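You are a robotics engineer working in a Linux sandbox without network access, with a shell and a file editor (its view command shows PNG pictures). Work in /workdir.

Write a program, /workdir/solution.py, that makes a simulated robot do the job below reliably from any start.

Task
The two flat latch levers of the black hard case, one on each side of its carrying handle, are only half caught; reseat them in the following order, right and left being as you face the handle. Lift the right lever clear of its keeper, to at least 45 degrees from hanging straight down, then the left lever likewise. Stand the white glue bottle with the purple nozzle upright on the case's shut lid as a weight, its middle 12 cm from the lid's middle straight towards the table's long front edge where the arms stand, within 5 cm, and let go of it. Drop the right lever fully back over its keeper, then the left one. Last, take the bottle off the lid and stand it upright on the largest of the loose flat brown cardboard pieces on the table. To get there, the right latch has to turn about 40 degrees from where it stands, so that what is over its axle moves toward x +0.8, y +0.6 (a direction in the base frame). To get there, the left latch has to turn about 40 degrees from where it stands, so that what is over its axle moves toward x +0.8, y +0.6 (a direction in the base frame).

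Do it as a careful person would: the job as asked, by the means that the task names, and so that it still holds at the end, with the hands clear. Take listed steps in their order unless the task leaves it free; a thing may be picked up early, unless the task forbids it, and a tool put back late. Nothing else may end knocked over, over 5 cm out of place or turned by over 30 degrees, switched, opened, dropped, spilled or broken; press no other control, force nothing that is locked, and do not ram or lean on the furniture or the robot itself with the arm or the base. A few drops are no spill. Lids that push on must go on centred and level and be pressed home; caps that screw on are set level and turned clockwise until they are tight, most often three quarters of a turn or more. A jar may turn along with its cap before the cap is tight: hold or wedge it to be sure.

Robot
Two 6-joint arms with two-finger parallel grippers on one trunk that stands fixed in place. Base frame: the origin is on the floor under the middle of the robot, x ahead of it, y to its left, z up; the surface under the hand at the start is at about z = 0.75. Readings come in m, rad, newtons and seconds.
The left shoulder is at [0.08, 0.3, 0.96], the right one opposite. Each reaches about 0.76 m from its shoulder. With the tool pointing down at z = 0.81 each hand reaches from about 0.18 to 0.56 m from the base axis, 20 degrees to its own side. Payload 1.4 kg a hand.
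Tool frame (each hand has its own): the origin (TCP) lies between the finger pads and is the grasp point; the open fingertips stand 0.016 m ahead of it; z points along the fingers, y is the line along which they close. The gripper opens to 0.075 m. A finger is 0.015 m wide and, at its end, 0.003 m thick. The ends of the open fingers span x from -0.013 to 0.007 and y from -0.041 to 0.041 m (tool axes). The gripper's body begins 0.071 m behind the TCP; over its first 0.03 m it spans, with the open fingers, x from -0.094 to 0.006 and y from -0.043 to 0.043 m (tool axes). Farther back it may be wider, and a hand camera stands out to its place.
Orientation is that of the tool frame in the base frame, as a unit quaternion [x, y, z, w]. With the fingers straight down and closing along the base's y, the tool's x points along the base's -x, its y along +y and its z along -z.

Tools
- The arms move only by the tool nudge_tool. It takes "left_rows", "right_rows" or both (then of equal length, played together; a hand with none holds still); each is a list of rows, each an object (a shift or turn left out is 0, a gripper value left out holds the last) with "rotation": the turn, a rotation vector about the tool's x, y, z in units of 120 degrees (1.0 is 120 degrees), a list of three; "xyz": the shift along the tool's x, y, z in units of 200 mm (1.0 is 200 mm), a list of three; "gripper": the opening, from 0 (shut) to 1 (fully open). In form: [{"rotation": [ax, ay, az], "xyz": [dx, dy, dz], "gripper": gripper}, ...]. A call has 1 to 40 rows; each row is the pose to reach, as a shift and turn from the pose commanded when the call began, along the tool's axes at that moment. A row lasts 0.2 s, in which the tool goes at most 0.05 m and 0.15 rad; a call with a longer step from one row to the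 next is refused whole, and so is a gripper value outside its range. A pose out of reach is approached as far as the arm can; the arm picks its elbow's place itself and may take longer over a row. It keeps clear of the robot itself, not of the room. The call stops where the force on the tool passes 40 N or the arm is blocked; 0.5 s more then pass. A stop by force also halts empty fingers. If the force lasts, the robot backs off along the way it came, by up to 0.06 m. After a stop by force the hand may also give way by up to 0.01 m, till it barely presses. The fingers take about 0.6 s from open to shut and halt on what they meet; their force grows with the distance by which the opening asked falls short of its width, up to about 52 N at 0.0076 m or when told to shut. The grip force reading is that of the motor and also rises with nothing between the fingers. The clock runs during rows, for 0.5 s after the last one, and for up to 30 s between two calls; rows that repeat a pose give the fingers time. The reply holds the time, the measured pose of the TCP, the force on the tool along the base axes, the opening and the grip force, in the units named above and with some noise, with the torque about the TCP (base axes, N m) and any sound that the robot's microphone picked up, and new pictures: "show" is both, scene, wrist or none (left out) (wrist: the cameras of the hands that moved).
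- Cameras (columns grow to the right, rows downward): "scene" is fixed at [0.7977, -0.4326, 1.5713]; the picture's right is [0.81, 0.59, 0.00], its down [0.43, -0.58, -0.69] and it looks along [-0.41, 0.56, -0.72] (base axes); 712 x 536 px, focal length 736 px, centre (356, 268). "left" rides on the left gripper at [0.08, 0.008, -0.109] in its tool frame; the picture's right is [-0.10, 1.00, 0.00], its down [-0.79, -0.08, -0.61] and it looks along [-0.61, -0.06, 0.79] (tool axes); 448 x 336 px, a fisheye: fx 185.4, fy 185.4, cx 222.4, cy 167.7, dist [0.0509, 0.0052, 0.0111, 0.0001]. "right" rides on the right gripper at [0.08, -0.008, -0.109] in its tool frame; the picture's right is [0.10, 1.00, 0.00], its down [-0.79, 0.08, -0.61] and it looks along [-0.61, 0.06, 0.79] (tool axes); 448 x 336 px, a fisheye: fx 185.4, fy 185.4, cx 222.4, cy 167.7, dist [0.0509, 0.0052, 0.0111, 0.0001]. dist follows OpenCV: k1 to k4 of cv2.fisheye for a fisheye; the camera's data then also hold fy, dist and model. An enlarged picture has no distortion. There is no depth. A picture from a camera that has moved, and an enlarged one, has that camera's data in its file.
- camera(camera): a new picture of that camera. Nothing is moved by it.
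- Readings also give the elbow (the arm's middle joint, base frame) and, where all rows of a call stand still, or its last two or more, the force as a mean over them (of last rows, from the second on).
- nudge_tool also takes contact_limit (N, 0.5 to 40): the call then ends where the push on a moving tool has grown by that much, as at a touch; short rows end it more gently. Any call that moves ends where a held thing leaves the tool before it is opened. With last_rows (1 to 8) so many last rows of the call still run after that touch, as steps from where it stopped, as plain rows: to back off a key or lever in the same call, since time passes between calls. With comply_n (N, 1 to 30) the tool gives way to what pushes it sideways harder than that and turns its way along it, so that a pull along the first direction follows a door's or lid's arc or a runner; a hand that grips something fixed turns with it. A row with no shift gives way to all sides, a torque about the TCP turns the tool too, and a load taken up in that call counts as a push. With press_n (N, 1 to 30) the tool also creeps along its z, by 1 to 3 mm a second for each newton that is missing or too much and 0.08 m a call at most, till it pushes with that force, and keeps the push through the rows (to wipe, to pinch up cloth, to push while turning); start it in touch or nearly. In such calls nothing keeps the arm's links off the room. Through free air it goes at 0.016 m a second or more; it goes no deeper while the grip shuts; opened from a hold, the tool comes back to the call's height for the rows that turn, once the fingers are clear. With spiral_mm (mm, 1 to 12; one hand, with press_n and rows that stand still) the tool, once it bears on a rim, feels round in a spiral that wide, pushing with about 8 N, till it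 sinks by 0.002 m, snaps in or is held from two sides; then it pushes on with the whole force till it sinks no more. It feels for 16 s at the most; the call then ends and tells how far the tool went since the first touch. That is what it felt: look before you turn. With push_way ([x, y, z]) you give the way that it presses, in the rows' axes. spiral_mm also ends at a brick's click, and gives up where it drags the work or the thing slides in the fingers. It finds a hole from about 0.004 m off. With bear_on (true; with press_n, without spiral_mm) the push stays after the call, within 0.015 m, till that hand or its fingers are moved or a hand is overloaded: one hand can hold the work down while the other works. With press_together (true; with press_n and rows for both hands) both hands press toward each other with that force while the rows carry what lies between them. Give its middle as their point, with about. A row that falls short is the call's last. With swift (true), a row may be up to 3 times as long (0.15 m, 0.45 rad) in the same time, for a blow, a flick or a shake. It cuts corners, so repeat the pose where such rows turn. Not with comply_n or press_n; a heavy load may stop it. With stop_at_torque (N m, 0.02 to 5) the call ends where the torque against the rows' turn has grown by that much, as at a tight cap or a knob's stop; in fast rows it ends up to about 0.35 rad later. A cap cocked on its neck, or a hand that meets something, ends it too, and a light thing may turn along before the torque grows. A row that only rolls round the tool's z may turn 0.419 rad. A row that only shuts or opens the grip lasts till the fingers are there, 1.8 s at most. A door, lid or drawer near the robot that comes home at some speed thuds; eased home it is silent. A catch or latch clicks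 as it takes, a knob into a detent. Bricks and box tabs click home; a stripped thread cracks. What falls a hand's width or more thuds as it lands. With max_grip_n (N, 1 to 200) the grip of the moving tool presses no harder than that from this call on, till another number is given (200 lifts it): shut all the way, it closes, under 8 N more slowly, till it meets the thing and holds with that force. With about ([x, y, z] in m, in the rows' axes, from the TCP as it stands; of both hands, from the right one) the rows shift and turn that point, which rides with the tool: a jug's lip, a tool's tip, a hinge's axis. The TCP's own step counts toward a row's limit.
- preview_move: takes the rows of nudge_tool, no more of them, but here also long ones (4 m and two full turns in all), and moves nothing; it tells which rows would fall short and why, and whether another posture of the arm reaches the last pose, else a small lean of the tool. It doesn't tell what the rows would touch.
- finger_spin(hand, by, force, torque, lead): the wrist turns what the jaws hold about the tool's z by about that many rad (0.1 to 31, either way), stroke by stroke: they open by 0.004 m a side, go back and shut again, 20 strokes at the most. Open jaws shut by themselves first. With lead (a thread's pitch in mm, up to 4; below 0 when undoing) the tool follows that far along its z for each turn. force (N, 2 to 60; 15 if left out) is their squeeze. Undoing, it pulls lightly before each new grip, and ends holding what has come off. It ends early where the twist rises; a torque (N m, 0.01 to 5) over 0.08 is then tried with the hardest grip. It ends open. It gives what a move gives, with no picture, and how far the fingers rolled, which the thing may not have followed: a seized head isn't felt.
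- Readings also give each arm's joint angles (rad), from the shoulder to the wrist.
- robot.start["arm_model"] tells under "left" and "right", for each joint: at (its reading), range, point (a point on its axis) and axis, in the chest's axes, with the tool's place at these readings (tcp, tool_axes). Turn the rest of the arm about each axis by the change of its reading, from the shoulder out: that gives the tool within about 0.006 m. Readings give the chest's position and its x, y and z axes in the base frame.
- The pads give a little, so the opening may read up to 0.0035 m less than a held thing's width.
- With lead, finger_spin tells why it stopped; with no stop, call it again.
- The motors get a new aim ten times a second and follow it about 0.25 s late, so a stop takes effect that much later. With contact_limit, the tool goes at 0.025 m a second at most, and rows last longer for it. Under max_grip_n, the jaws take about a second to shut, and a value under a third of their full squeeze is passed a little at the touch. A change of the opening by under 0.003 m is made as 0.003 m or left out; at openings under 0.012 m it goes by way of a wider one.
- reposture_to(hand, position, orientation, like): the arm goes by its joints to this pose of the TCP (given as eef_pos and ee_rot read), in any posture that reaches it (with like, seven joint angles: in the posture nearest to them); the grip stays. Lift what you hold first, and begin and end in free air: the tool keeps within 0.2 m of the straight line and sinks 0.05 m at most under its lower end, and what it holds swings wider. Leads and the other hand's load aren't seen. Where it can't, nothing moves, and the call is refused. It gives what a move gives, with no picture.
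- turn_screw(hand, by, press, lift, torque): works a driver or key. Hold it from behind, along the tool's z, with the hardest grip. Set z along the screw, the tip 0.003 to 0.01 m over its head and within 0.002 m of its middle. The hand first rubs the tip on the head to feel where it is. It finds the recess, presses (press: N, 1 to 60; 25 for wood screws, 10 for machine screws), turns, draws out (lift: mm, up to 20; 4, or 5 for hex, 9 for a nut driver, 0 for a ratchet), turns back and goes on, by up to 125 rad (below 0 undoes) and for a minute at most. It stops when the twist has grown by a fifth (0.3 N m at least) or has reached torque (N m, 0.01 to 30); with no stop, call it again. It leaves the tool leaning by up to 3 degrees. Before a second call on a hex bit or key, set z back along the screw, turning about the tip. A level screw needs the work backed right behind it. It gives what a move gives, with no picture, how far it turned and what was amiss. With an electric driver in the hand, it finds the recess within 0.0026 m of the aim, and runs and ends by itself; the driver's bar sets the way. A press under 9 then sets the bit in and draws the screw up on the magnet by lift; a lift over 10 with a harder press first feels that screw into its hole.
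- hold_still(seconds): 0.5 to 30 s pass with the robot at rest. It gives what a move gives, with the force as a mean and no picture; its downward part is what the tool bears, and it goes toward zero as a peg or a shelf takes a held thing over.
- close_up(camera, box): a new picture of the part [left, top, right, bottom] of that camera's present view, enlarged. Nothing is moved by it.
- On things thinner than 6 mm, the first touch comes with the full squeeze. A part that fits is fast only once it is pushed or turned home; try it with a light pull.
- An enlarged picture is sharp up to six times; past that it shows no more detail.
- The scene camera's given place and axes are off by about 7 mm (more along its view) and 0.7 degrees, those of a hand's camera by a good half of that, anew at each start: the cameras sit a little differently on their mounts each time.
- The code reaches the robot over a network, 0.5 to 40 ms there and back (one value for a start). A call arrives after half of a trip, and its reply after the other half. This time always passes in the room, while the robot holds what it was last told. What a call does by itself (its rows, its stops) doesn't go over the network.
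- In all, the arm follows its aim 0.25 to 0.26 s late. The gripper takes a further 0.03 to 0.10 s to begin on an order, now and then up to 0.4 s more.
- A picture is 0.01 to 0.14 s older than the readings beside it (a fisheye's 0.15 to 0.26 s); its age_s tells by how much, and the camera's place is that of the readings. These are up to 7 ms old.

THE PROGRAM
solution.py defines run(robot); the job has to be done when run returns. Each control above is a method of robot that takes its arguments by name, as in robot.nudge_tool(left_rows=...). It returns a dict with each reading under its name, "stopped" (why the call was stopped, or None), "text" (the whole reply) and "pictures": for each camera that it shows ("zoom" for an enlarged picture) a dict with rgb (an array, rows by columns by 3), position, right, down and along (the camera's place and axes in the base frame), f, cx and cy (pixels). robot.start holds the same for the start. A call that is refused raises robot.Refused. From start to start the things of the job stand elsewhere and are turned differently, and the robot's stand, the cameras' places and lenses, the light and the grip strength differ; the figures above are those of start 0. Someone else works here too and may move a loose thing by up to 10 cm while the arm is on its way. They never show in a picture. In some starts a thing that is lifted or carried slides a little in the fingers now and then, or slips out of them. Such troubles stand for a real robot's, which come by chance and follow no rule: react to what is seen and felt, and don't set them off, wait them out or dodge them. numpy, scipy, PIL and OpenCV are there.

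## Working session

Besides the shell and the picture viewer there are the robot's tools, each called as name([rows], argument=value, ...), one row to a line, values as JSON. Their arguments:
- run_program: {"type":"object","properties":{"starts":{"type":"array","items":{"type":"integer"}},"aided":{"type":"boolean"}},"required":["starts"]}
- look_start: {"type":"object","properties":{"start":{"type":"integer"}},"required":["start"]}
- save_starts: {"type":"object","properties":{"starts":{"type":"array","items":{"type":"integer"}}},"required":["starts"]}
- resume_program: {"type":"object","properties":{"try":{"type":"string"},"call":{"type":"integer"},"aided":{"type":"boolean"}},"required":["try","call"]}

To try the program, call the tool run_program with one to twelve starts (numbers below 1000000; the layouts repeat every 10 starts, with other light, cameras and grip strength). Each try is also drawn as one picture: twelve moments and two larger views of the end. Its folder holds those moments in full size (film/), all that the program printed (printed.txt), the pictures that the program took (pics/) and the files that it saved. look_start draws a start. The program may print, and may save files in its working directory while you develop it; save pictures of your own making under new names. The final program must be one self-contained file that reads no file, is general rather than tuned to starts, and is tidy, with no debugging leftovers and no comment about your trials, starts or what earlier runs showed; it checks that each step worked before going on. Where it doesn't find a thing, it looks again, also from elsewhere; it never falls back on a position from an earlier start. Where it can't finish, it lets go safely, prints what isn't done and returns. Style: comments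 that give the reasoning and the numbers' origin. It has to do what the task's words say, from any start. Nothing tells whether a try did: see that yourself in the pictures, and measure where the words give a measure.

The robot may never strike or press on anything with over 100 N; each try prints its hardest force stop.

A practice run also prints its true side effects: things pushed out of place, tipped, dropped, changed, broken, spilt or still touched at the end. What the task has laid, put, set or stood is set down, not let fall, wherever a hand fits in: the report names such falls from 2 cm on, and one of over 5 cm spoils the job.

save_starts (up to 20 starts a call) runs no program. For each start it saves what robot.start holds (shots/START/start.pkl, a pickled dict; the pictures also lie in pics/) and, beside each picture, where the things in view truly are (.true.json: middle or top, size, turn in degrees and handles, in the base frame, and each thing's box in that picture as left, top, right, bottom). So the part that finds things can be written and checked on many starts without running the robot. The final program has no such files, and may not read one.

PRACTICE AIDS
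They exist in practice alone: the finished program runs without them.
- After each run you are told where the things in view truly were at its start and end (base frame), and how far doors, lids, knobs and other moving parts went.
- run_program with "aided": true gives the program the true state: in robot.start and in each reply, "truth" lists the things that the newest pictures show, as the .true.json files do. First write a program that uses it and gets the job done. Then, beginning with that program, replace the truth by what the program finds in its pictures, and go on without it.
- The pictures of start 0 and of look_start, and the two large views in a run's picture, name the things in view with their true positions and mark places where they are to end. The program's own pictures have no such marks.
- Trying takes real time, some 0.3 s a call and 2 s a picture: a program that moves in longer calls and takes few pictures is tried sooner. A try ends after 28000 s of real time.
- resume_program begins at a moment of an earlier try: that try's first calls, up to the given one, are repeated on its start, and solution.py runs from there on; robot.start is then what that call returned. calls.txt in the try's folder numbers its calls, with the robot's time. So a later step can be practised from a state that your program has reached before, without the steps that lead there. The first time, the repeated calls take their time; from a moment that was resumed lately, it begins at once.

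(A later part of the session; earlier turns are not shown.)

```bash
cd /workdir; sed -n 260,784p src/e_job.py
```

```text
        case = self.need("case")
        for spare, pitch in product((0.1, -0.1), range(30, 5, -3)):
            R = case.R @ tool_axes(0, pitch)

            def hand(place, point=PAD, R=R):
                return Pose(case.at(np.asarray(place) + [0, y, 0]) - R @ point, R)

            if arm.reaches(hand([0.005, 0, 0.095]), spare=spare) is not None:
                return hand
        raise Setback(f"the case is out of the {arm.side} arm's reach")

    def lever_postures(self, arm):
        hand = self.lever_hand(arm, LEVER_Y[arm.side])
        places = (LOOK + [0, 0, 0.06], LOOK, (-0.04, 0, 0.095), (-0.02, 0, 0.095), (0, 0, 0.15))
        return [arm.solve(hand(place))[0] for place in places]

    def bottle_in_way(self, arm):
        return self.bottle and min(self.room_to_bottle(arm, q, self.bottle)
                                   for q in self.lever_postures(arm)) < 0.02

    def sight_case(self, arm, y, reach=0.018, twist=0.06):
        """Correct the hand by its view of the case's front; gives the angle of the lever at y."""
        front = CaseFront(arm.look(WIDE))
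        fits = []
        for seed in range(4):
            fits.append(front.fit(self.case, y, reach * (1 + seed / 3), twist, seed))
            if fits[-1][1] > 0.6:
                break
        seen, quality = max(fits, key=lambda fit: fit[1])
        if quality < 0.48:
            raise Setback(f"the {arm.side} hand does not make out the case's front")
        arm.correct(self.case, seen)
        return front.lever_angle(seen, y)

    def meet_case(self):
        """Check by a hand's camera which side has the handle; this tells the scene's error too."""
        self.need("case")
        options = []
        for side, y in (("left", 0.1163), ("left", 0.05), ("right", -0.1163), ("left", 0.16)):
            arm = self.arms[side]
            with suppress(Setback):
                hand = self.lever_hand(arm, y)
                options.append((self.room(arm, arm.solve(hand(FIRST_LOOK))[0]), arm, y, hand))
        if not options:
            raise Setback("the case is out of reach")
        _, arm, y, hand = max(options, key=lambda option: min(option[0], 0.05))
        self.park(self.other(arm))
        self.travel(arm, hand(FIRST_LOOK))
        self.sight_case(arm, y, 0.022)
        self.other(arm).shift = arm.shift.copy()

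    def face_lever(self, arm):
        """Bring the open hand before its lever; gives lever_hand and the lever's angle."""
        y = LEVER_Y[arm.side]
        self.park(self.other(arm))
        self.survey()
        for _ in range(3):
            self.need("bottle")
            if self.bottle_in_way(arm):
                self.put_aside(self.arms["left"])
                self.park(self.other(arm))
            hand = self.lever_hand(arm, y)
            case = self.case
            self.travel(arm, hand(LOOK), stay_high=True)
            self.survey()
            if self.case is case and self.bottle and not self.bottle_in_way(arm):
                arm.line(hand(LOOK))
                angle = self.sight_case(arm, y)
                return self.lever_hand(arm, y), angle
        raise Setback(f"the way to the {arm.side} lever is not clear")

    def lift_lever(self, side):
        arm, y = self.arms[side], LEVER_Y[side]
        hand, angle = self.face_lever(arm)

        def is_up(angle):
            return side in self.lifted and angle >= RAISED

        for attempt in range(4):
            if is_up(angle):
                return
            # A front view tells small angles poorly. There the keeper holds the lever, and if
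            # the pads find nothing, it must hang deeper.
            angle = angle if 30 < angle < RAISED else HALF_CAUGHT - 5 * attempt
            # 50 mm leaves 11 mm on each side of the lever and passes outside the ribs beside it.
            arm.settle(hand(grip_on_lever(angle) - [0.018, 0, 0]), width=0.05)
            was_up = is_up(self.sight_case(arm, y, 0.005, 0.02))
            if not was_up:
                arm.settle(hand(grip_on_lever(angle)), tries=2, step=0.006)
                # A light pinch lets the lever turn between the pads.
                if abs(arm.jaws(0, 6) - LEVER_WIDTH) < 0.004:
                    self.lifted.add(side)
                    self.raise_pinched(arm, angle)
                arm.line(arm.pose())
                arm.jaws(0.045)
            arm.line(hand(LOOK))
            arm.jaws(OPEN)
            if was_up:
                return
            angle = self.sight_case(arm, y, 0.008, 0.03)
        raise Setback(f"the {side} lever did not come up")

    def raise_pinched(self, arm, angle):
        """Take the pinched lever along its arc, short of its stop at 70 degrees.

        The pads slide a little, so the lever stays some 5 degrees behind the angle felt.
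        """
        begin, C = arm.pose(), self.case.R
        arm.clicked = False

        def radius(angle):
            return C @ (grip_on_lever(angle) - AXLE_HEIGHT * UP)

        axle = begin.p - radius(angle)
        for force in (2, 3, 4, 5, 6):
            angles = np.linspace(angle, min(angle + 22, 64), 5)[1:]
            arm.follow(arm.path([Pose(axle + radius(a), begin.R) for a in angles]),
                       [force * unit(radius(a + 1) - radius(a - 1)) for a in angles])
            x, _, z = C.T @ (arm.pose().p - axle)
            angle = bearing([-z, -x]) - bearing(PINCH)
            if angle > 59 or abs(arm.width() - LEVER_WIDTH) > 0.004:
                return

    def shut_lever(self, side):
        arm, y = self.arms[side], LEVER_Y[side]
        self.survey()
        if not self.weighs_on_lid(self.need("bottle")):
            self.stand_on_lid()
        hand, angle = self.face_lever(arm)
        # A lever that clicked home just before a setback will not click again.
        if angle > HANGING or not arm.clicked:
            arm.clicked = False
            self.stroke_lever(arm, lambda place: hand(place, NOSE))
            arm.line(hand(LOOK))
            arm.jaws(OPEN)
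            if self.sight_case(arm, y, 0.008, 0.03) > HANGING or not arm.clicked:
                raise Setback(f"the {side} lever did not click home")
        self.lifted.discard(side)

    def stroke_lever(self, arm, nose):
        """Push a lever down with the shut fingertips, which nose() places, until it clicks."""
        C = self.case.R
        arm.jaws(0, 20)
        # Over the raised lever, then down along the arc of its face, 36 mm from the axle.
        arm.line(nose([-0.06, 0, 0.15]))
        arm.settle(nose([-0.034, 0, 0.142]), tries=2)
        arm.follow(arm.path([nose(on_lever(a, 0.036, 0.009)) for a in np.linspace(75, 10, 12)]))
        home = nose(on_lever(0, 0.036, 0.010))
        arm.line(home, push=C @ [2, 0, -1])
        # While the lid stands a hair open, the lever stops on its keeper at 7 degrees, and a
        # harder push on its face only slides the case. A press on its top end lowers the lid
        # and tips the lever home. That end is under 1 cm deep, so each press corrects the next.
        x = 0.003  # just past the axle, as the soft arm lands some millimetres short
        for _ in range(4):
            if arm.clicked:
                return
            arm.follow(arm.path([nose([-0.028, 0, z]) for z in (0.1, 0.115, 0.13, 0.145, 0.152)]))
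            arm.settle(nose([x, 0, 0.152]), tries=2, step=0.01)
            for force in (4, 6, 9):
                arm.line(nose([x, 0, 0.141]), push=-force * UP)
                slid_off = self.case.local(arm.pose().at(NOSE))[2] < AXLE_HEIGHT - 0.01
                if arm.clicked or slid_off:
                    break
            if not slid_off:
                arm.line(nose([x, 0, 0.156]))
                arm.follow(arm.path([nose([-0.028, 0, z]) for z in (0.152, 0.135, 0.115, 0.096)]))
            arm.line(home, step=0.008, push=C @ [3, 0, -1])
            x += 0.003 if slid_off else -0.004

    # -- the bottle

    def posture_cost(self, arm, poses):
        """How awkward it is to take these poses in turn; infinite if that cannot be done."""
        q, cost = None, 0
        for pose in poses:
            q = arm.reaches(pose, q)
            room = -1 if q is None else self.room(arm, q, mind_bottle=False)
            if room < 0.012:
                return np.inf
            cost = max(cost, 0.5 * abs(q[5] - np.pi / 2) + 40 * max(0, ROOM - room)
                       + 2 * max(0, 0.35 - arm.joints.slack(q)))
        return cost

    def plan_grasp(self, arm, bottle):
        """The hand's best pose to take the bottle, or None.

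        A standing bottle is taken across its narrow side; up to 30 degrees askew the oval still
        fits between the pads. If there is no room for that, its round cap can be taken from any
        side. A lying one is taken by its cap too, at a dip that leaves the hand level or
        pointing down once the bottle is upright, best with the camera underneath.
        """
        if upright(bottle):
            options = [((askew / 25) ** 2 + 0.05 * less, 0,
                        bottle @ grip_on_bottle(end + askew, GRIP_PITCH - less))
                       for askew, end, less in product(range(-30, 31, 10), (0, 180), (0, 6))]
            options += [(5 + pitch / 50, 0, grip_on_cap(bottle, tool_axes(heading, pitch)))
                        for heading, pitch in product(range(-90, 91, 15), (30, 45))]
        else:
            # The fingertips have to come near the table, so the check of room stops short of it.
            axis = bottle.R[:, 2]
            options = [(abs(dip - 68) / 40 + abs(lean) / 25 + (roll == 0), 0.017,
                        grip_on_cap(bottle, turn(axis * np.radians(lean))
                                    @ tool_axes(bearing(-axis), dip) @ yawed(roll)))
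                       for dip, roll, lean in product((45, 60, 75, 88), (0, 180), (0, 12, -12))
                       if roll or dip < 70]
        best = (np.inf, None)
        for price, short, grasp in sorted(options, key=lambda option: option[0]):
            if price < best[0]:
                cost = self.posture_cost(arm, (grasp.ahead(-STAND_OFF), grasp.ahead(-short)))
                if price + cost < best[0]:
                    best = (price + cost, grasp)
        return best[1]

    def takes_body(self, arm, bottle):
        """Whether the arm can take the bottle by its body, which is the surer hold."""
        grasp = self.plan_grasp(arm, bottle)
        return grasp is not None and not by_cap(bottle, grasp)

    def plan_put(self, arm, load, spots, taker=None):
        """The hand's pose that stands its load on the first of these spots that it can, or None.

        If a `taker` is given, that arm must be able to take the bottle's body there.
        """
        for spot in spots:
            outward = unit(spot - arm.joints.points[0])
            hands = [Pose(spot, yawed(yaw)) @ load.inverse() for yaw in range(0, 360, 10)]
            hands = [hand for hand in hands if hand.R[:, 2] @ outward > 0]
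            costs = [self.posture_cost(arm, (hand.moved(HOVER * UP), hand, hand.ahead(-STAND_OFF)))
                     for hand in hands]
            for cost, hand in sorted(zip(costs, hands), key=lambda option: option[0]):
                if cost < np.inf and (taker is None or self.takes_body(taker, hand @ load)):
                    return hand
        return None

    def approach_bottle(self, arm):
        """Bring the open hand round the bottle, looking at it twice on the way."""
        self.park(self.other(arm))
        for _ in range(4):
            bottle = self.need("bottle")
            grasp = self.plan_grasp(arm, bottle)
            if grasp is None:
                raise Setback(f"the {arm.side} hand has no grasp on the bottle")
            self.travel(arm, grasp.ahead(-STAND_OFF), stay_high=True)
            if self.bottle_stays(bottle):
                arm.line(grasp.ahead(-STAND_OFF))
                seen = self.sight_bottle(arm, bottle, 0.018)
                # The hand is off by less than 15 mm; more may mean that the bottle was moved.
                if norm(seen.p - bottle.p) < 0.015 or self.bottle_stays(bottle):
                    break
        else:
            raise Setback("the bottle does not stay in its place")
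        arm.correct(bottle, seen)
        self.bottle = bottle
        for _ in range(3):
            if arm.reaches(grasp, arm.angles(), spare=0) is None:
                break
            arm.line(grasp.ahead(-0.055), step=0.012)
            seen = self.sight_bottle(arm, bottle, 0.006)
            arm.correct(bottle, seen)
            # The open fingers leave 17 mm on each side of the body.
            if norm(seen.local(grasp.p) - bottle.local(grasp.p)) < 0.012:
                return arm.settle(grasp, tries=2, step=0.012)
        raise Setback(f"the {arm.side} hand does not come square to the bottle")

    def bottle_stays(self, bottle):
        self.survey()
        return self.bottle and norm(self.bottle.at(CAP) - bottle.at(CAP)) < 0.012

    def sight_bottle(self, arm, bottle, reach):
        quality, seen = BottleView(arm.look(), ranging=True).near(bottle, reach)
        if quality < 0.6:
            raise Setback("the hand does not see the bottle where it was")
        # The bottle's turn about its own axis hardly shows, so it is not used.
        return Pose(seen.p, onto(bottle.R[:, 2], seen.R[:, 2]) @ bottle.R)

    def take_bottle(self, arm):
        self.approach_bottle(arm)
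        # Askew on the body, the pads stop at up to 52 mm. The cap is 29 mm wide, and it takes a
        # hard grip to hold the bottle level by it.
        on_cap = by_cap(self.bottle, arm.pose())
        force, least, most = (50, 0.022, 0.034) if on_cap else (30, 0.036, 0.056)
        if not least < arm.jaws(0, force) < most:
            raise Setback("the fingers did not close on the bottle")
        if not on_cap and arm.width() < 2 * BODY[1] + 0.003:  # the pads squared it up
            self.bottle = Pose(self.bottle.p, yawed(bearing(arm.pose().R[:, 2])))
        arm.load = arm.pose().inverse() @ self.bottle
        arm.line(arm.pose().moved(0.03 * UP), step=0.008)
        self.check_load(arm)

    def check_load(self, arm):
        if arm.width() < EMPTY:
            raise Setback("the bottle slipped out of the fingers")

    def sight_load(self, arm):
        """Measure how the bottle sits in the hand, and give its pose.

        It may have slid, even to its neck or nozzle, or swung between the pads.
        """
        hand = arm.pose()
        held = hand @ arm.load
        if arm.width() < 0.035:
            caught = NECK if arm.width() > 0.02 else NOZZLE
            held = held.ahead(min(0, held.local(hand.p)[2] - caught))
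        close = self.scene_view(self.scene.box(held.at([0, 0, 0.088]), 0.12))
        close.hidden[:] = False
        close = BottleView(close.halved())
        # With the fingers before it, a right fit scores 0.55 to 1. A swing must fit clearly better.
        fits = [(0.5, held)]
        for swing in (0, 0.1, -0.1, 0.25, -0.25, 0.42, -0.42):
            guess = displacement(np.r_[0, 0, 0, swing * hand.R[:, 1]], hand.p) @ held
            quality, seen = close.fit(guess, 0.01, 0.06, 0.03)
            fits.append((quality - 0.25 * abs(swing), seen))
        _, held = max(fits, key=lambda fit: fit[0])
        arm.load = hand.inverse() @ held
        return held

    def put_bottle(self, arm, target, taker=None):
        """Stand the held bottle on one of the spots that target() gives, asked anew on arrival."""
        for _ in range(4):
            spots = target()
            hand = self.plan_put(arm, arm.load, spots, taker)
            if hand is None:
                raise Setback(f"the {arm.side} hand cannot stand the bottle there")
            foot = hand.at(arm.load.p)
            self.travel(arm, hand.moved(HOVER * UP))
            self.check_load(arm)
            self.survey()
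            held = self.sight_load(arm)
            if upright(held, 10) and norm(target()[0] - spots[0]) < 0.015:
                break
        # The hand's own lean changes with the arm's posture, so the bottle is levelled by sight.
        hand = Pose(foot, onto(held.R[:, 2], UP) @ held.R) @ arm.load.inverse()
        arm.line(hand.moved(0.022 * UP), step=0.008)
        if not self.lower(arm, hand):
            raise Setback("the bottle does not come down on its place")
        self.let_go(arm)

    def lower(self, arm, hand):
        """Lower the bottle to about this pose of the hand, till the hand is felt to be held up."""
        arm.line(hand.moved(-0.002 * UP), step=0.005)
        for depth in (0.006, 0.014, 0.022, 0.03, 0.04):
            before = arm.pose().p[2]
            arm.line(hand.moved(-depth * UP), step=0.004, push=0 * UP)
            if before - arm.pose().p[2] < 0.003:
                self.check_load(arm)
                return not arm.fell_short() and arm.pose().p[2] < hand.p[2] + 0.035
        return False

    def let_go(self, arm):
        arm.line(arm.pose(), push=0 * UP)
        stood = arm.pose() @ arm.load
        self.bottle = Pose(self.set_on_surface(stood.p), yawed(bearing(stood.R[:, 0])))
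        arm.load = None
        arm.jaws(OPEN)
        arm.line(arm.pose().ahead(-STAND_OFF), step=0.012)

    def free_spots(self):
        """Bare places of the table where the bottle is out of the levers' way, nearest first."""
        view = self.scene
        rgb = view.colours()
        bare = (warmth(rgb) > 0.45) | (rgb[..., 0] > 245)
        bare |= grown(view.cover(self.bottle.at(np.vstack(BOTTLE_PARTS))), 4)
        postures = [(arm, q) for arm in self.arms.values() for q in self.lever_postures(arm)]
        disc = np.vstack([ring(radius, 18) for radius in (0.015, 0.03, 0.045)])
        spots = [np.array([x, y, TABLE]) for x in np.arange(0.33, 0.6, 0.025)
                 for y in np.arange(-0.3, 0.4, 0.025)]
        for spot in sorted(spots, key=lambda spot: norm(spot - self.bottle.p)):
            if (sample(bare.astype(np.float32), view.project(spot + disc)).mean() > 0.95
                    and not (self.sheet and self.on_sheet(spot, -0.045))
                    and self.room_to_case(spot[None], 0) > 0.12
                    and all(self.room_to_bottle(arm, q, Pose(spot, yawed(yaw))) > 0.045
                            for arm, q in postures for yaw in (0, 90))):
                yield spot

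    def put_aside(self, taker):
        """Stand the bottle, also a fallen one, where it is in no way and `taker` can grasp it."""
        bottle = self.need("bottle")
        spots = list(self.free_spots())
        arms = (taker, self.other(taker))
        for arm in sorted(arms, key=lambda arm: not self.takes_body(arm, bottle)):
            grasp = self.plan_grasp(arm, bottle)
            if grasp and self.plan_put(arm, grasp.inverse() @ bottle, spots, taker):
                self.take_bottle(arm)
                self.put_bottle(arm, lambda: spots, taker)
                return self.step_back(arm)
        raise Setback("neither hand can move the bottle from where it is")

    def step_back(self, arm):
        """Take the arm out of the view and find the bottle afresh."""
        self.park(arm)
        stood, self.bottle = self.bottle, None
        seen = self.need("bottle")
        # Seen face on, its turn hardly shows, so the hand's word is taken for that.
        if upright(seen) and norm(seen.p - stood.p) < 0.03:
            self.bottle = Pose(seen.p, stood.R)
        return self.bottle

    def stand_bottle(self, target, stands_well):
        """Stand the bottle on target(); if no one hand reaches both, by way of a free place."""
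        for _ in range(5):
            self.survey()
            bottle, able = self.need("bottle"), self.able_arms(target())
            if not able:
                raise Setback("neither hand reaches the bottle's place")
            arm = next((arm for arm in able if self.takes_body(arm, bottle)), None)
            if arm is None:
                self.put_aside(able[0])
                continue
            self.take_bottle(arm)
            self.put_bottle(arm, target)
            if stands_well(self.step_back(arm)):
                return
        raise Setback("the bottle does not stand where it should")

    def lid_spots(self):
        """The place asked for, then two a little nearer to the left shoulder."""
        # The arms stand at the table's front edge and face it, so that way is the base's -x.
        spot = np.r_[self.need("case").at(LID_MIDDLE)[:2] - [0.12, 0], LID_TOP]
        nearer = unit((self.arms["left"].joints.points[0] - spot) * [1, 1, 0])
        return [spot + nearer * distance for distance in (0, 0.01, 0.02)]

    def weighs_on_lid(self, bottle):
        """The task allows 5 cm, of which 15 mm are kept for the camera's error."""
        return upright(bottle) and norm(bottle.p - self.lid_spots()[0]) < 0.035

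    def on_sheet(self, point, margin):
        return (np.abs(self.sheet.local(point)[:2]) < SHEET - margin).all()

    def stand_on_lid(self):
        if self.dropped:  # it may have struck a raised lever
            for side in ("right", "left"):
                if side in self.lifted:
                    self.lift_lever(side)
            self.dropped = False
        self.stand_bottle(self.lid_spots, self.weighs_on_lid)

    def able_arms(self, spots):
        """The arms that can stand the bottle on one of these spots, held the usual way."""
        usual = grip_on_bottle(0, GRIP_PITCH).inverse()
        return [arm for arm in (self.arms["left"], self.arms["right"])
                if self.plan_put(arm, usual, spots)]

    def sheet_spots(self):
        """The sheet's middle, then places beside it that leave the whole foot on the sheet."""
        sheet = self.need("sheet")
        places = product((0, 0.015, -0.015, 0.03, -0.03), (0, 0.012, -0.012))
        return [sheet.at([x, y, 0]) for x, y in sorted(places, key=norm)]

    def stand_on_sheet(self):
        def stands_well(bottle):
            self.need("sheet")
            return upright(bottle) and bottle.p[2] <= SHEET_TOP and self.on_sheet(bottle.p, 0.03)

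        self.stand_bottle(self.sheet_spots, stands_well)

    # -- the whole

    def get_ready(self):
        """Calibrate the hands' cameras, take the arms out of the scene camera's view and look."""
        for arm in self.arms.values():
            arm.find_mount()
            arm.anchor(arm.rest)
        self.survey()

    def withdraw(self):
        """After a setback: stand a held bottle back, draw both hands away and look afresh."""
        for arm in self.arms.values():
            if arm.load and arm.jaws(0, 30) > EMPTY:
                self.sight_load(arm)
                origin = self.set_on_surface(self.bottle.p)
                self.put_bottle(arm, lambda: [origin])
            elif norm(arm.reading().p - arm.rest.p) > 0.03:
                if arm.load:
                    arm.load, self.bottle, self.dropped = None, None, True
                # Shut fingers may be beside a lever or the bottle, so they leave before they open.
                arm.line(arm.pose().ahead(-0.05) if arm.width() < EMPTY else arm.pose())
                arm.jaws(min(arm.width() + 0.02, OPEN))
                arm.line(arm.pose().ahead(-0.04))
                arm.jaws(OPEN)
                self.survey()
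            self.park(arm)
        self.out_of_scene.clear()
        self.survey()

    def give_up(self):
        """End with empty hands; if the bottle cannot go back, it is set down where it is."""
        for _ in range(2):
            try:
                return self.withdraw()
            except (Setback, self.robot.Refused):
                for arm in self.arms.values():
                    if arm.load:
                        foot = (arm.pose() @ arm.load).p
                        with suppress(Setback, self.robot.Refused):
                            self.lower(arm, arm.pose().moved(self.set_on_surface(foot) - foot))
                            self.let_go(arm)

    def do(self):
        steps = [
            ("get the arms ready", self.get_ready),
            ("find the case's front", self.meet_case),
            ("lift the right lever", lambda: self.lift_lever("right")),
            ("lift the left lever", lambda: self.lift_lever("left")),
            ("stand the bottle on the lid", self.stand_on_lid),
            ("drop the right lever", lambda: self.shut_lever("right")),
            ("drop the left lever", lambda: self.shut_lever("left")),
            ("stand the bottle on the cardboard", self.stand_on_sheet)]
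        for number, (name, step) in enumerate(steps):
            for attempt in range(7):
                try:
                    if attempt:
                        self.withdraw()
                    step()
                    break
                except (Setback, self.robot.Refused) as why:
                    print(f"Setback in '{name}': {why}")
            else:
                self.give_up()
                print("Not done: " + "; ".join(name for name, _ in steps[number:]))
                return
        print("The job is done.")


def run(robot):
    Job(robot).do()
```

```bash
cd /workdir; cat dev/t51.py; cat dev/lg.py; cat src/b_pictures.py
```

```text
from lg import *
from sc import st
def pic(path):
    j=json.load(open(path+'.json')); j['rgb']=np.array(Image.open(path+'.png').convert('RGB')); return View(j)
if __name__=='__main__':
    d='/workdir/runs/034_start9787/pics/'
    class Rb: pass
    rb=Rb(); rb.start=st(2); J=Job(rb); J.case=find_case(pic(d+'005_scene'),INTO_CASE); print(J.case.p)
    view=pic(d+'080_scene'); spots=purple_spots(view); print(spots)
    mask=(purpleness(view.colours())>0.04).astype(np.uint8); print(cv2.connectedComponentsWithStats(mask)[2])
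    ims=[]
    for standing,px in product((True,False),spots):
        guesses=[g for level in (TABLE,LID_TOP) for g in resting_poses(view,px,level) if upright(g)==standing and abs(J.surface_under(g.at([0,0,.06]))-level)<.01]
        if guesses:
            box=view.box(guesses[0].at(CAP),.19); v=view.part(box,460/(box[2]-box[0])); q,b=BottleView(v).best_of(guesses); print(standing,px,len(guesses),'%.2f'%q,b.p*1e3)
            im=gam(v); draw_bottle(im,v,b,(0,255,0)); ims.append(label(im,'%.2f'%q))
    mosaic(ims,4)
import sys,pickle,json,time,glob; sys.path.insert(0,'/workdir/dev')
src=''.join(open(f).read() for f in sorted(glob.glob('/workdir/src/[abcde]_*.py'))); exec(src)
from PIL import Image
np.set_printoptions(precision=1,suppress=True,linewidth=200)
def mosaic(ims,cols,name='a'):
    ims=list(ims); h=max(i.shape[0] for i in ims); w=max(i.shape[1] for i in ims)
    ims=[np.pad(i,((0,h-i.shape[0]),(0,w-i.shape[1]),(0,0))) for i in ims]
    while len(ims)%cols: ims.append(ims[0]*0)
    Image.fromarray(np.vstack([np.hstack(ims[i:i+cols]) for i in range(0,len(ims),cols)])).save(f'/workdir/view/{name}.png')
def label(im,t):
    im=np.ascontiguousarray(im); cv2.putText(im,t,(3,14),0,.5,(255,0,0),1); return im
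def load(run):
    L=pickle.load(open(f'/workdir/runs/{run}/log.pkl','rb'))
    for r in L:
        v=View.__new__(View); v.rgb=r['rgb']; v.h,v.w=v.rgb.shape[:2]; v.pose=Pose(r['p'],r['R']); v.f=r['f']; v.centre=r['centre']; v.dist=r['dist']
        v.hidden=np.unpackbits(r['hidden'])[:v.h*v.w].reshape(v.h,v.w)>0; r['v']=v
    return L
def gam(v,g=.7): return np.ascontiguousarray((255*(v.rgb/255.)**g).astype(np.uint8))
def draw_bottle(im,v,P,col):
    for part in BOTTLE_PARTS:
        cv2.polylines(im,[cv2.convexHull((v.project(P.at(part))*16).astype(np.int32))],True,col,1,cv2.LINE_AA,4)
def draw_front(im,v,P,col):
    for a,b in np.array(mirrored(FRONT_OUTLINE+FRONT_DETAIL))*MM:
        px=v.project(P.at(np.linspace(a,b,6))); cv2.polylines(im,[(px*16).astype(np.int32)],False,col,1,cv2.LINE_AA,4)
if __name__=='__main__':
    L=load(sys.argv[1]); ims=[]
    for i in eval(sys.argv[2]):
        r=L[i]; v=r['v']; im=gam(v)
        if r.get('bottles'):
            draw_bottle(im,v,Pose(*r['bottles'][0][0]),(0,80,255)); b=max(r['bottles'],key=lambda b:b[2]); draw_bottle(im,v,Pose(*b[1]),(0,255,0))
        if r.get('fronts'):
            b=max(r['fronts'],key=lambda b:b[2]); draw_front(im,v,Pose(*b[1]),(0,255,0))
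        if r['side']!='scene': im=im[::-1,::-1]
        ims.append(label(im,'%d %s t%.1f'%(i,r['side'],r['time'])))
    mosaic(ims,int(sys.argv[3]) if len(sys.argv)>3 else 3)
# ---------------------------------------------------------------- pictures

class View:
    """A picture with its camera; `hidden` marks the pixels that the robot itself covers."""

    def __init__(self, picture):
        self.rgb = picture["rgb"]
        self.h, self.w = self.rgb.shape[:2]
        axes = np.column_stack([picture["right"], picture["down"], picture["along"]])
        self.pose = Pose(picture["position"], squared_up(axes))
        self.f, self.centre = picture["f"], np.array([picture["cx"], picture["cy"]])
        self.dist = picture.get("dist")
        self.hidden = np.zeros((self.h, self.w), bool)

    def _stretch(self, angle):
        return np.polyval(np.r_[np.asarray(self.dist)[::-1], 1], angle * angle)

    def project(self, points):
        q = self.pose.local(points)
        if self.dist is None:
            return self.centre + self.f * q[..., :2] / np.maximum(q[..., 2:], 1e-3)
        r = np.linalg.norm(q[..., :2], axis=-1, keepdims=True) + 1e-9
        angle = np.arctan2(r, q[..., 2:])
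        return self.centre + self.f * q[..., :2] / r * angle * self._stretch(angle)

    def rays(self, pixels):
        d = (np.asarray(pixels, float) - self.centre) / self.f
        r = np.linalg.norm(d, axis=-1, keepdims=True) + 1e-9
        angle = np.arctan(r)
        if self.dist is not None:
            for _ in range(8):
                angle = r / self._stretch(angle)
        return np.concatenate([d / r * np.sin(angle), np.cos(angle)], -1) @ self.pose.R.T

    def on_level(self, pixels, z):
        """Where the rays of these pixels come down to the height z."""
        d = self.rays(pixels)
        return self.pose.p + d * (z - self.pose.p[2]) / np.minimum(d[..., 2:], -1e-3)

    def pixels_per_metre(self, point):
        return self.f / norm(point - self.pose.p)

    def cover(self, points, shrink=1):
        """Mask of the convex outline of these points."""
        mask = np.zeros((self.h // shrink, self.w // shrink), np.uint8)
        px = np.clip((self.project(points) + 0.5) / shrink - 0.5, -3000, 3000)
        cv2.fillConvexPoly(mask, cv2.convexHull((px * 16).astype(np.int32)), 1, cv2.LINE_8, 4)
        return mask

    def box(self, point, radius):
        """The square of the picture that holds a ball round `point`, kept inside the picture."""
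        half = min(radius * self.pixels_per_metre(point), self.h / 2)
        x, y = np.clip(self.project(point), half, [self.w - half, self.h - half])
        return [int(x - half), int(y - half), int(x + half), int(y + half)]

    def part(self, box, zoom):
        """A part of this picture, resampled by `zoom`."""
        left, top, right, bottom = box
        way = cv2.INTER_AREA if zoom < 1 else cv2.INTER_CUBIC
        part = View.__new__(View)
        part.rgb = cv2.resize(self.rgb[top:bottom, left:right], None, fx=zoom, fy=zoom,
                              interpolation=way)
        part.h, part.w = part.rgb.shape[:2]
        part.hidden = cv2.resize(self.hidden[top:bottom, left:right].astype(np.uint8),
                                 (part.w, part.h)) > 0
        part.pose, part.dist, part.f = self.pose, self.dist, self.f * zoom
        part.centre = (self.centre - [left, top] + 0.5) * zoom - 0.5
        return part

    def halved(self):
        return self.part([0, 0, self.w, self.h], 0.5)

    def colours(self):
        return blur(self.rgb.astype(np.float32), 1)


def blur(image, sigma):
    return cv2.GaussianBlur(image, (0, 0), sigma)


def grown(mask, pixels):
    return cv2.dilate(mask.astype(np.uint8), np.ones((2 * pixels + 1,) * 2, np.uint8)) > 0


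def sample(image, pixels, outside=0.0):
    """Values of a one-channel image at an array of pixel positions."""
    pixels = np.asarray(pixels, np.float32)
    values = cv2.remap(image, pixels.reshape(-1, pixels.shape[-2], 2), None, cv2.INTER_LINEAR,
                       borderMode=cv2.BORDER_CONSTANT, borderValue=outside)
    return values.reshape(pixels.shape[:-1])


def warmth(rgb):
    """Red over blue, whatever the brightness: table above 0.5, cardboard 0.3, grey things 0."""
    return (rgb[..., 0] - rgb[..., 2]) / (rgb[..., 0] + rgb[..., 2] + 12)


def purpleness(rgb):
    """Both red and blue over green: about 0.1 on the bottle's cap, below 0 on the rest."""
    return (np.minimum(rgb[..., 0], rgb[..., 2]) - rgb[..., 1]) / (rgb.sum(-1) + 40)


class Edges:
    """Edge strength (0 to 1) in twelve directions, blurred to three levels from coarse to fine.

    Strength saturates a little above the picture's grain, so that the faint black-on-black
    edges of the case count about as much as its outline does.
    """
    DIRECTIONS = 12
    BLURS = (6, 2.5, 1)
    UNSEEN = 0.12  # about what a line scores by chance

    def __init__(self, image, hidden, faint):
        self.h, self.w = image.shape[:2]
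        smooth = blur(image, 0.8)
        gx, gy = cv2.Sobel(smooth, cv2.CV_32F, 1, 0) / 8, cv2.Sobel(smooth, cv2.CV_32F, 0, 1) / 8
        y, x = np.mgrid[-5:6, -5:6]
        maps = []
        for angle in np.arange(self.DIRECTIONS) * np.pi / self.DIRECTIONS:
            c, s = np.cos(angle), np.sin(angle)
            streak = np.exp(-(x * c + y * s) ** 2 / 0.4 - (y * c - x * s) ** 2 / 14)
            streak = (streak / streak.sum()).astype(np.float32)
            across = np.abs(cv2.filter2D(gx * c + gy * s, -1, streak))
            along = np.abs(cv2.filter2D(gy * c - gx * s, -1, streak))
            maps.append(np.maximum(np.atleast_3d(across - along).max(2), 0))
        maps = np.array(maps, np.float32)
        maps /= maps + np.float32(max(3 * np.median(maps.max(0)), faint))
        maps[:, hidden] = self.UNSEEN
        self.levels = [np.vstack([blur(m, sigma) for m in maps]) for sigma in self.BLURS]

    def along(self, pixels, tangents, level):
        """Strength at these pixels of edges that run along `tangents`."""
        normal = np.arctan2(tangents[..., 1], tangents[..., 0]) / np.pi + 0.5
        sheet = np.round(normal * self.DIRECTIONS) % self.DIRECTIONS
        values = sample(self.levels[level], pixels + np.stack([0 * sheet, sheet * self.h], -1))
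        inside = ((pixels >= 0) & (pixels <= [self.w - 1, self.h - 1])).all(-1)
        return np.where(inside, values, self.UNSEEN)


def evolve(score, spread, rounds, size, first, seed=0):
    """Differential evolution round zero: the best offset and its score.

    score(offsets, level) rates many offsets at once; `rounds` gives the number of
    generations for each level, coarse ones first.
    """
    rng = np.random.default_rng(seed)
    spread = np.asarray(spread, float)
    X = rng.normal(size=(first, len(spread))) * spread
    X[0] = 0
    for level, count in enumerate(rounds):
        S = score(X, level)
        keep = np.argsort(-S)[:size]
        X, S = X[keep], S[keep]
        for _ in range(count):
            a, b = rng.integers(size, size=(2, size))
            good = np.argsort(-S)[rng.integers(size // 5, size=size)]
            Y = (X + rng.uniform(0, 0.9, (size, 1)) * (X[good] - X)
                 + rng.uniform(0.2, 0.7, (size, 1)) * (X[a] - X[b])
                 + rng.normal(size=X.shape) * spread * 0.01)
            T = score(Y, level)
            better = T > S
            X[better], S[better] = Y[better], T[better]
    return X[S.argmax()], S.max()


def displaced(offsets, points, about):
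    """The points under each offset: a shift, then a rotation vector about the point `about`."""
    R = Rotation.from_rotvec(offsets[:, 3:]).as_matrix()
    return (points - about) @ R.transpose(0, 2, 1) + (about + offsets[:, :3])[:, None]


def displacement(offset, about):
    R = turn(offset[3:])
    return Pose(about + offset[:3] - R @ about, R)


def dotted(lines, step):
    """Points about `step` apart on lines given in millimetres: places, directions, line numbers."""
    places, directions, numbers = [], [], []
    for number, (a, b) in enumerate(np.array(lines, float) * MM):
        n = max(1, round(norm(b - a) / step))
        places += [a + (b - a) * (k + 0.5) / n for k in range(n)]
        directions += [unit(b - a)] * n
        numbers += [number] * n
    return np.array(places), np.array(directions), np.array(numbers)
```

```bash
cd /workdir; cat dev/hook.py; ls runs | wc -l; ls runs | sed 's/_.*//' | uniq -c | tr '\n' ' '; nproc; ls runs/034_start9787 runs/034_start9787/pics | head -60
```

```text
# ---- dev hook
import pickle, sys, traceback
np.set_printoptions(precision=1, suppress=True, linewidth=220)
LOG = []; OUT = []
def say(*a): OUT.append(' '.join(str(x) for x in a))
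class Rec:
    def __init__(s, r): s.r = r; s.start = r.start; s.Refused = r.Refused; s.T = {}; s.last = None; s.time = 0; s.n = 0
    def __getattr__(s, k):
        def f(**kw):
            o = getattr(s.r, k)(**kw); s.n += 1; s.time = o.get('time', s.time)
            if o.get('truth'):
                s.T.update({x['name']: x for x in o['truth']}); T = s.T; b = T.get('glue bottle', {})
                m = ([T[n]['now'] for n in ('right latch', 'left latch', 'case lid') if n in T], b.get('centre'), b.get('yaw'), b.get('tilt'), T.get('cardboard sheet', {}).get('centre'), T.get('case lid', {}).get('centre'))
                if m != s.last: say('      TRUTH', *m); s.last = m
            return o
        return f
def wrap(cls, name, after):
    f = getattr(cls, name)
    def g(self, *a, **k):
        r = None
        try:
            r = f(self, *a, **k); return r
        finally: after(self, r, *a, **k)
    setattr(cls, name, g)
def enter(cls, name):
    f = getattr(cls, name)
    def g(self, *a, **k):
        say('>>', name, *[getattr(x, 'side', x) for x in a if isinstance(x, (str, Arm))], 't', R_[0].time, 'call', R_[0].n); return f(self, *a, **k)
    setattr(cls, name, g)
R_ = [None]
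def local(p): return J_[0].case.local(p) * 1e3 if J_[0].case else p
J_ = [None]
def _play(s, r, aims, **k):
    st = s.state; g = lambda n: st[s.side + '_' + n]
    extra = [l for l in st['text'].split('\n') if l and not l.startswith(('left_', 'right_', 'time', 'chest')) and 'allow a turn' not in l]
    say(' ', s.side[0], '#%d' % R_[0].n, 't', st['time'], 'p', np.round(s.pose().p * 1e3), 'nose', local(s.pose().at(NOSE)), 'lag', (s.reading().p - s.aim.p) * 1e3, 'F', g('ft_force'), 'w', g('width'), g('gripper_force'), st['stopped'] or '', extra or '')
wrap(Arm, 'play', _play)
def keep(v, side, **k):
    LOG.append(dict(side=side, time=R_[0].time, rgb=v.rgb, p=v.pose.p, R=v.pose.R, f=v.f, centre=v.centre, dist=v.dist, hidden=np.packbits(v.hidden), truth=dict(R_[0].T), **k))
wrap(Arm, 'look', lambda s, v, *a, **k: v and keep(v, s.side, tool=(s.pose().p, s.pose().R), width=s.width()))
wrap(Job, 'scene_view', lambda s, v, *a, **k: v and keep(v, 'scene'))
wrap(Arm, 'correct', lambda s, r, *a: say('   bias', s.side, s.shift * 1e3, np.degrees(turn_vector(s.twist))))
wrap(Arm, 'find_mount', lambda s, r: say('   mount', s.side, r, s.mount * 1e3))
def _ffit(s, r, guess, y, *a):
    say('   [%d] front %.2f' % (len(LOG) - 1, r[1]), (r[0].at([0, y, .09]) - guess.at([0, y, .09])) * 1e3); LOG[-1].setdefault('fronts', []).append(((guess.p, guess.R), (r[0].p, r[0].R), r[1], y))
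wrap(CaseFront, 'fit', _ffit)
wrap(CaseFront, 'lever_angle', lambda s, r, *a: say('   lever', r))
def _bfit(s, r, guess, shift, lean, tip, thorough=True):
    if thorough: say('   [%d] bottle %.2f' % (len(LOG) - 1, r[0]), (r[1].p - guess.p) * 1e3, 'lean', np.degrees(r[1].R[:2, 2])); LOG[-1].setdefault('bottles', []).append(((guess.p, guess.R), (r[1].p, r[1].R), r[0]))
wrap(BottleView, 'fit', _bfit)
wrap(BottleView, 'best_of', lambda s, r, *g: say('   [%d] best_of %.2f' % (len(LOG) - 1, r[0]), r[1].p * 1e3, 'up %.1f' % r[1].R[2, 2]))
fmt = lambda P: P and '%s %d' % (np.round(P.p * 1e3), bearing(P.R[:, 0]))
wrap(Job, 'survey', lambda s, r: say('   survey case', fmt(s.case), 'bottle', fmt(s.bottle), 'sheet', fmt(s.sheet)))

for n in ('meet_case', 'lift_lever', 'shut_lever', 'take_bottle', 'put_bottle', 'lower', 'put_aside', 'stand_bottle', 'withdraw'): enter(Job, n)
_print = print
def print(*a): say('!!', *a); _print(*a)
def run(robot):
    R_[0] = Rec(robot); J_[0] = Job(R_[0])
    try: MAIN(J_[0])
    finally:
        open('trace.txt', 'w').write('\n'.join(OUT) + '\n'); pickle.dump(LOG, open('log.pkl', 'wb'))
MAIN = Job.do
109
      1 002       1 003       1 004       1 005       2 006       1 007       1 008       6 011       1 012       4 013       1 014       1 015       1 016       6 017       1 018       5 019       2 020       3 021       3 022       6 023       8 024       4 025      10 026       3 027       3 028      10 029       1 030       1 031       6 032       5 033      10 034 2
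runs/034_start9787:
calls.txt
film
film.png
pics
printed.txt
solution.py

runs/034_start9787/pics:
000_left.json
000_left.png
000_right.json
000_right.png
000_scene.json
000_scene.png
001_zoom.json
001_zoom.png
003_zoom.json
003_zoom.png
005_scene.json
005_scene.png
006_zoom.json
006_zoom.png
009_zoom.json
009_zoom.png
012_scene.json
012_scene.png
015_scene.json
015_scene.png
016_zoom.json
016_zoom.png
018_zoom.json
018_zoom.png
021_zoom.json
021_zoom.png
032_zoom.json
032_zoom.png
035_scene.json
035_scene.png
038_scene.json
038_scene.png
040_zoom.json
040_zoom.png
042_zoom.json
042_zoom.png
053_zoom.json
053_zoom.png
054_scene.json
054_scene.png
057_scene.json
057_scene.png
059_left.json
059_left.png
060_scene.json
060_scene.png
062_left.json
062_left.png
069_scene.json
069_scene.png
070_zoom.json
```

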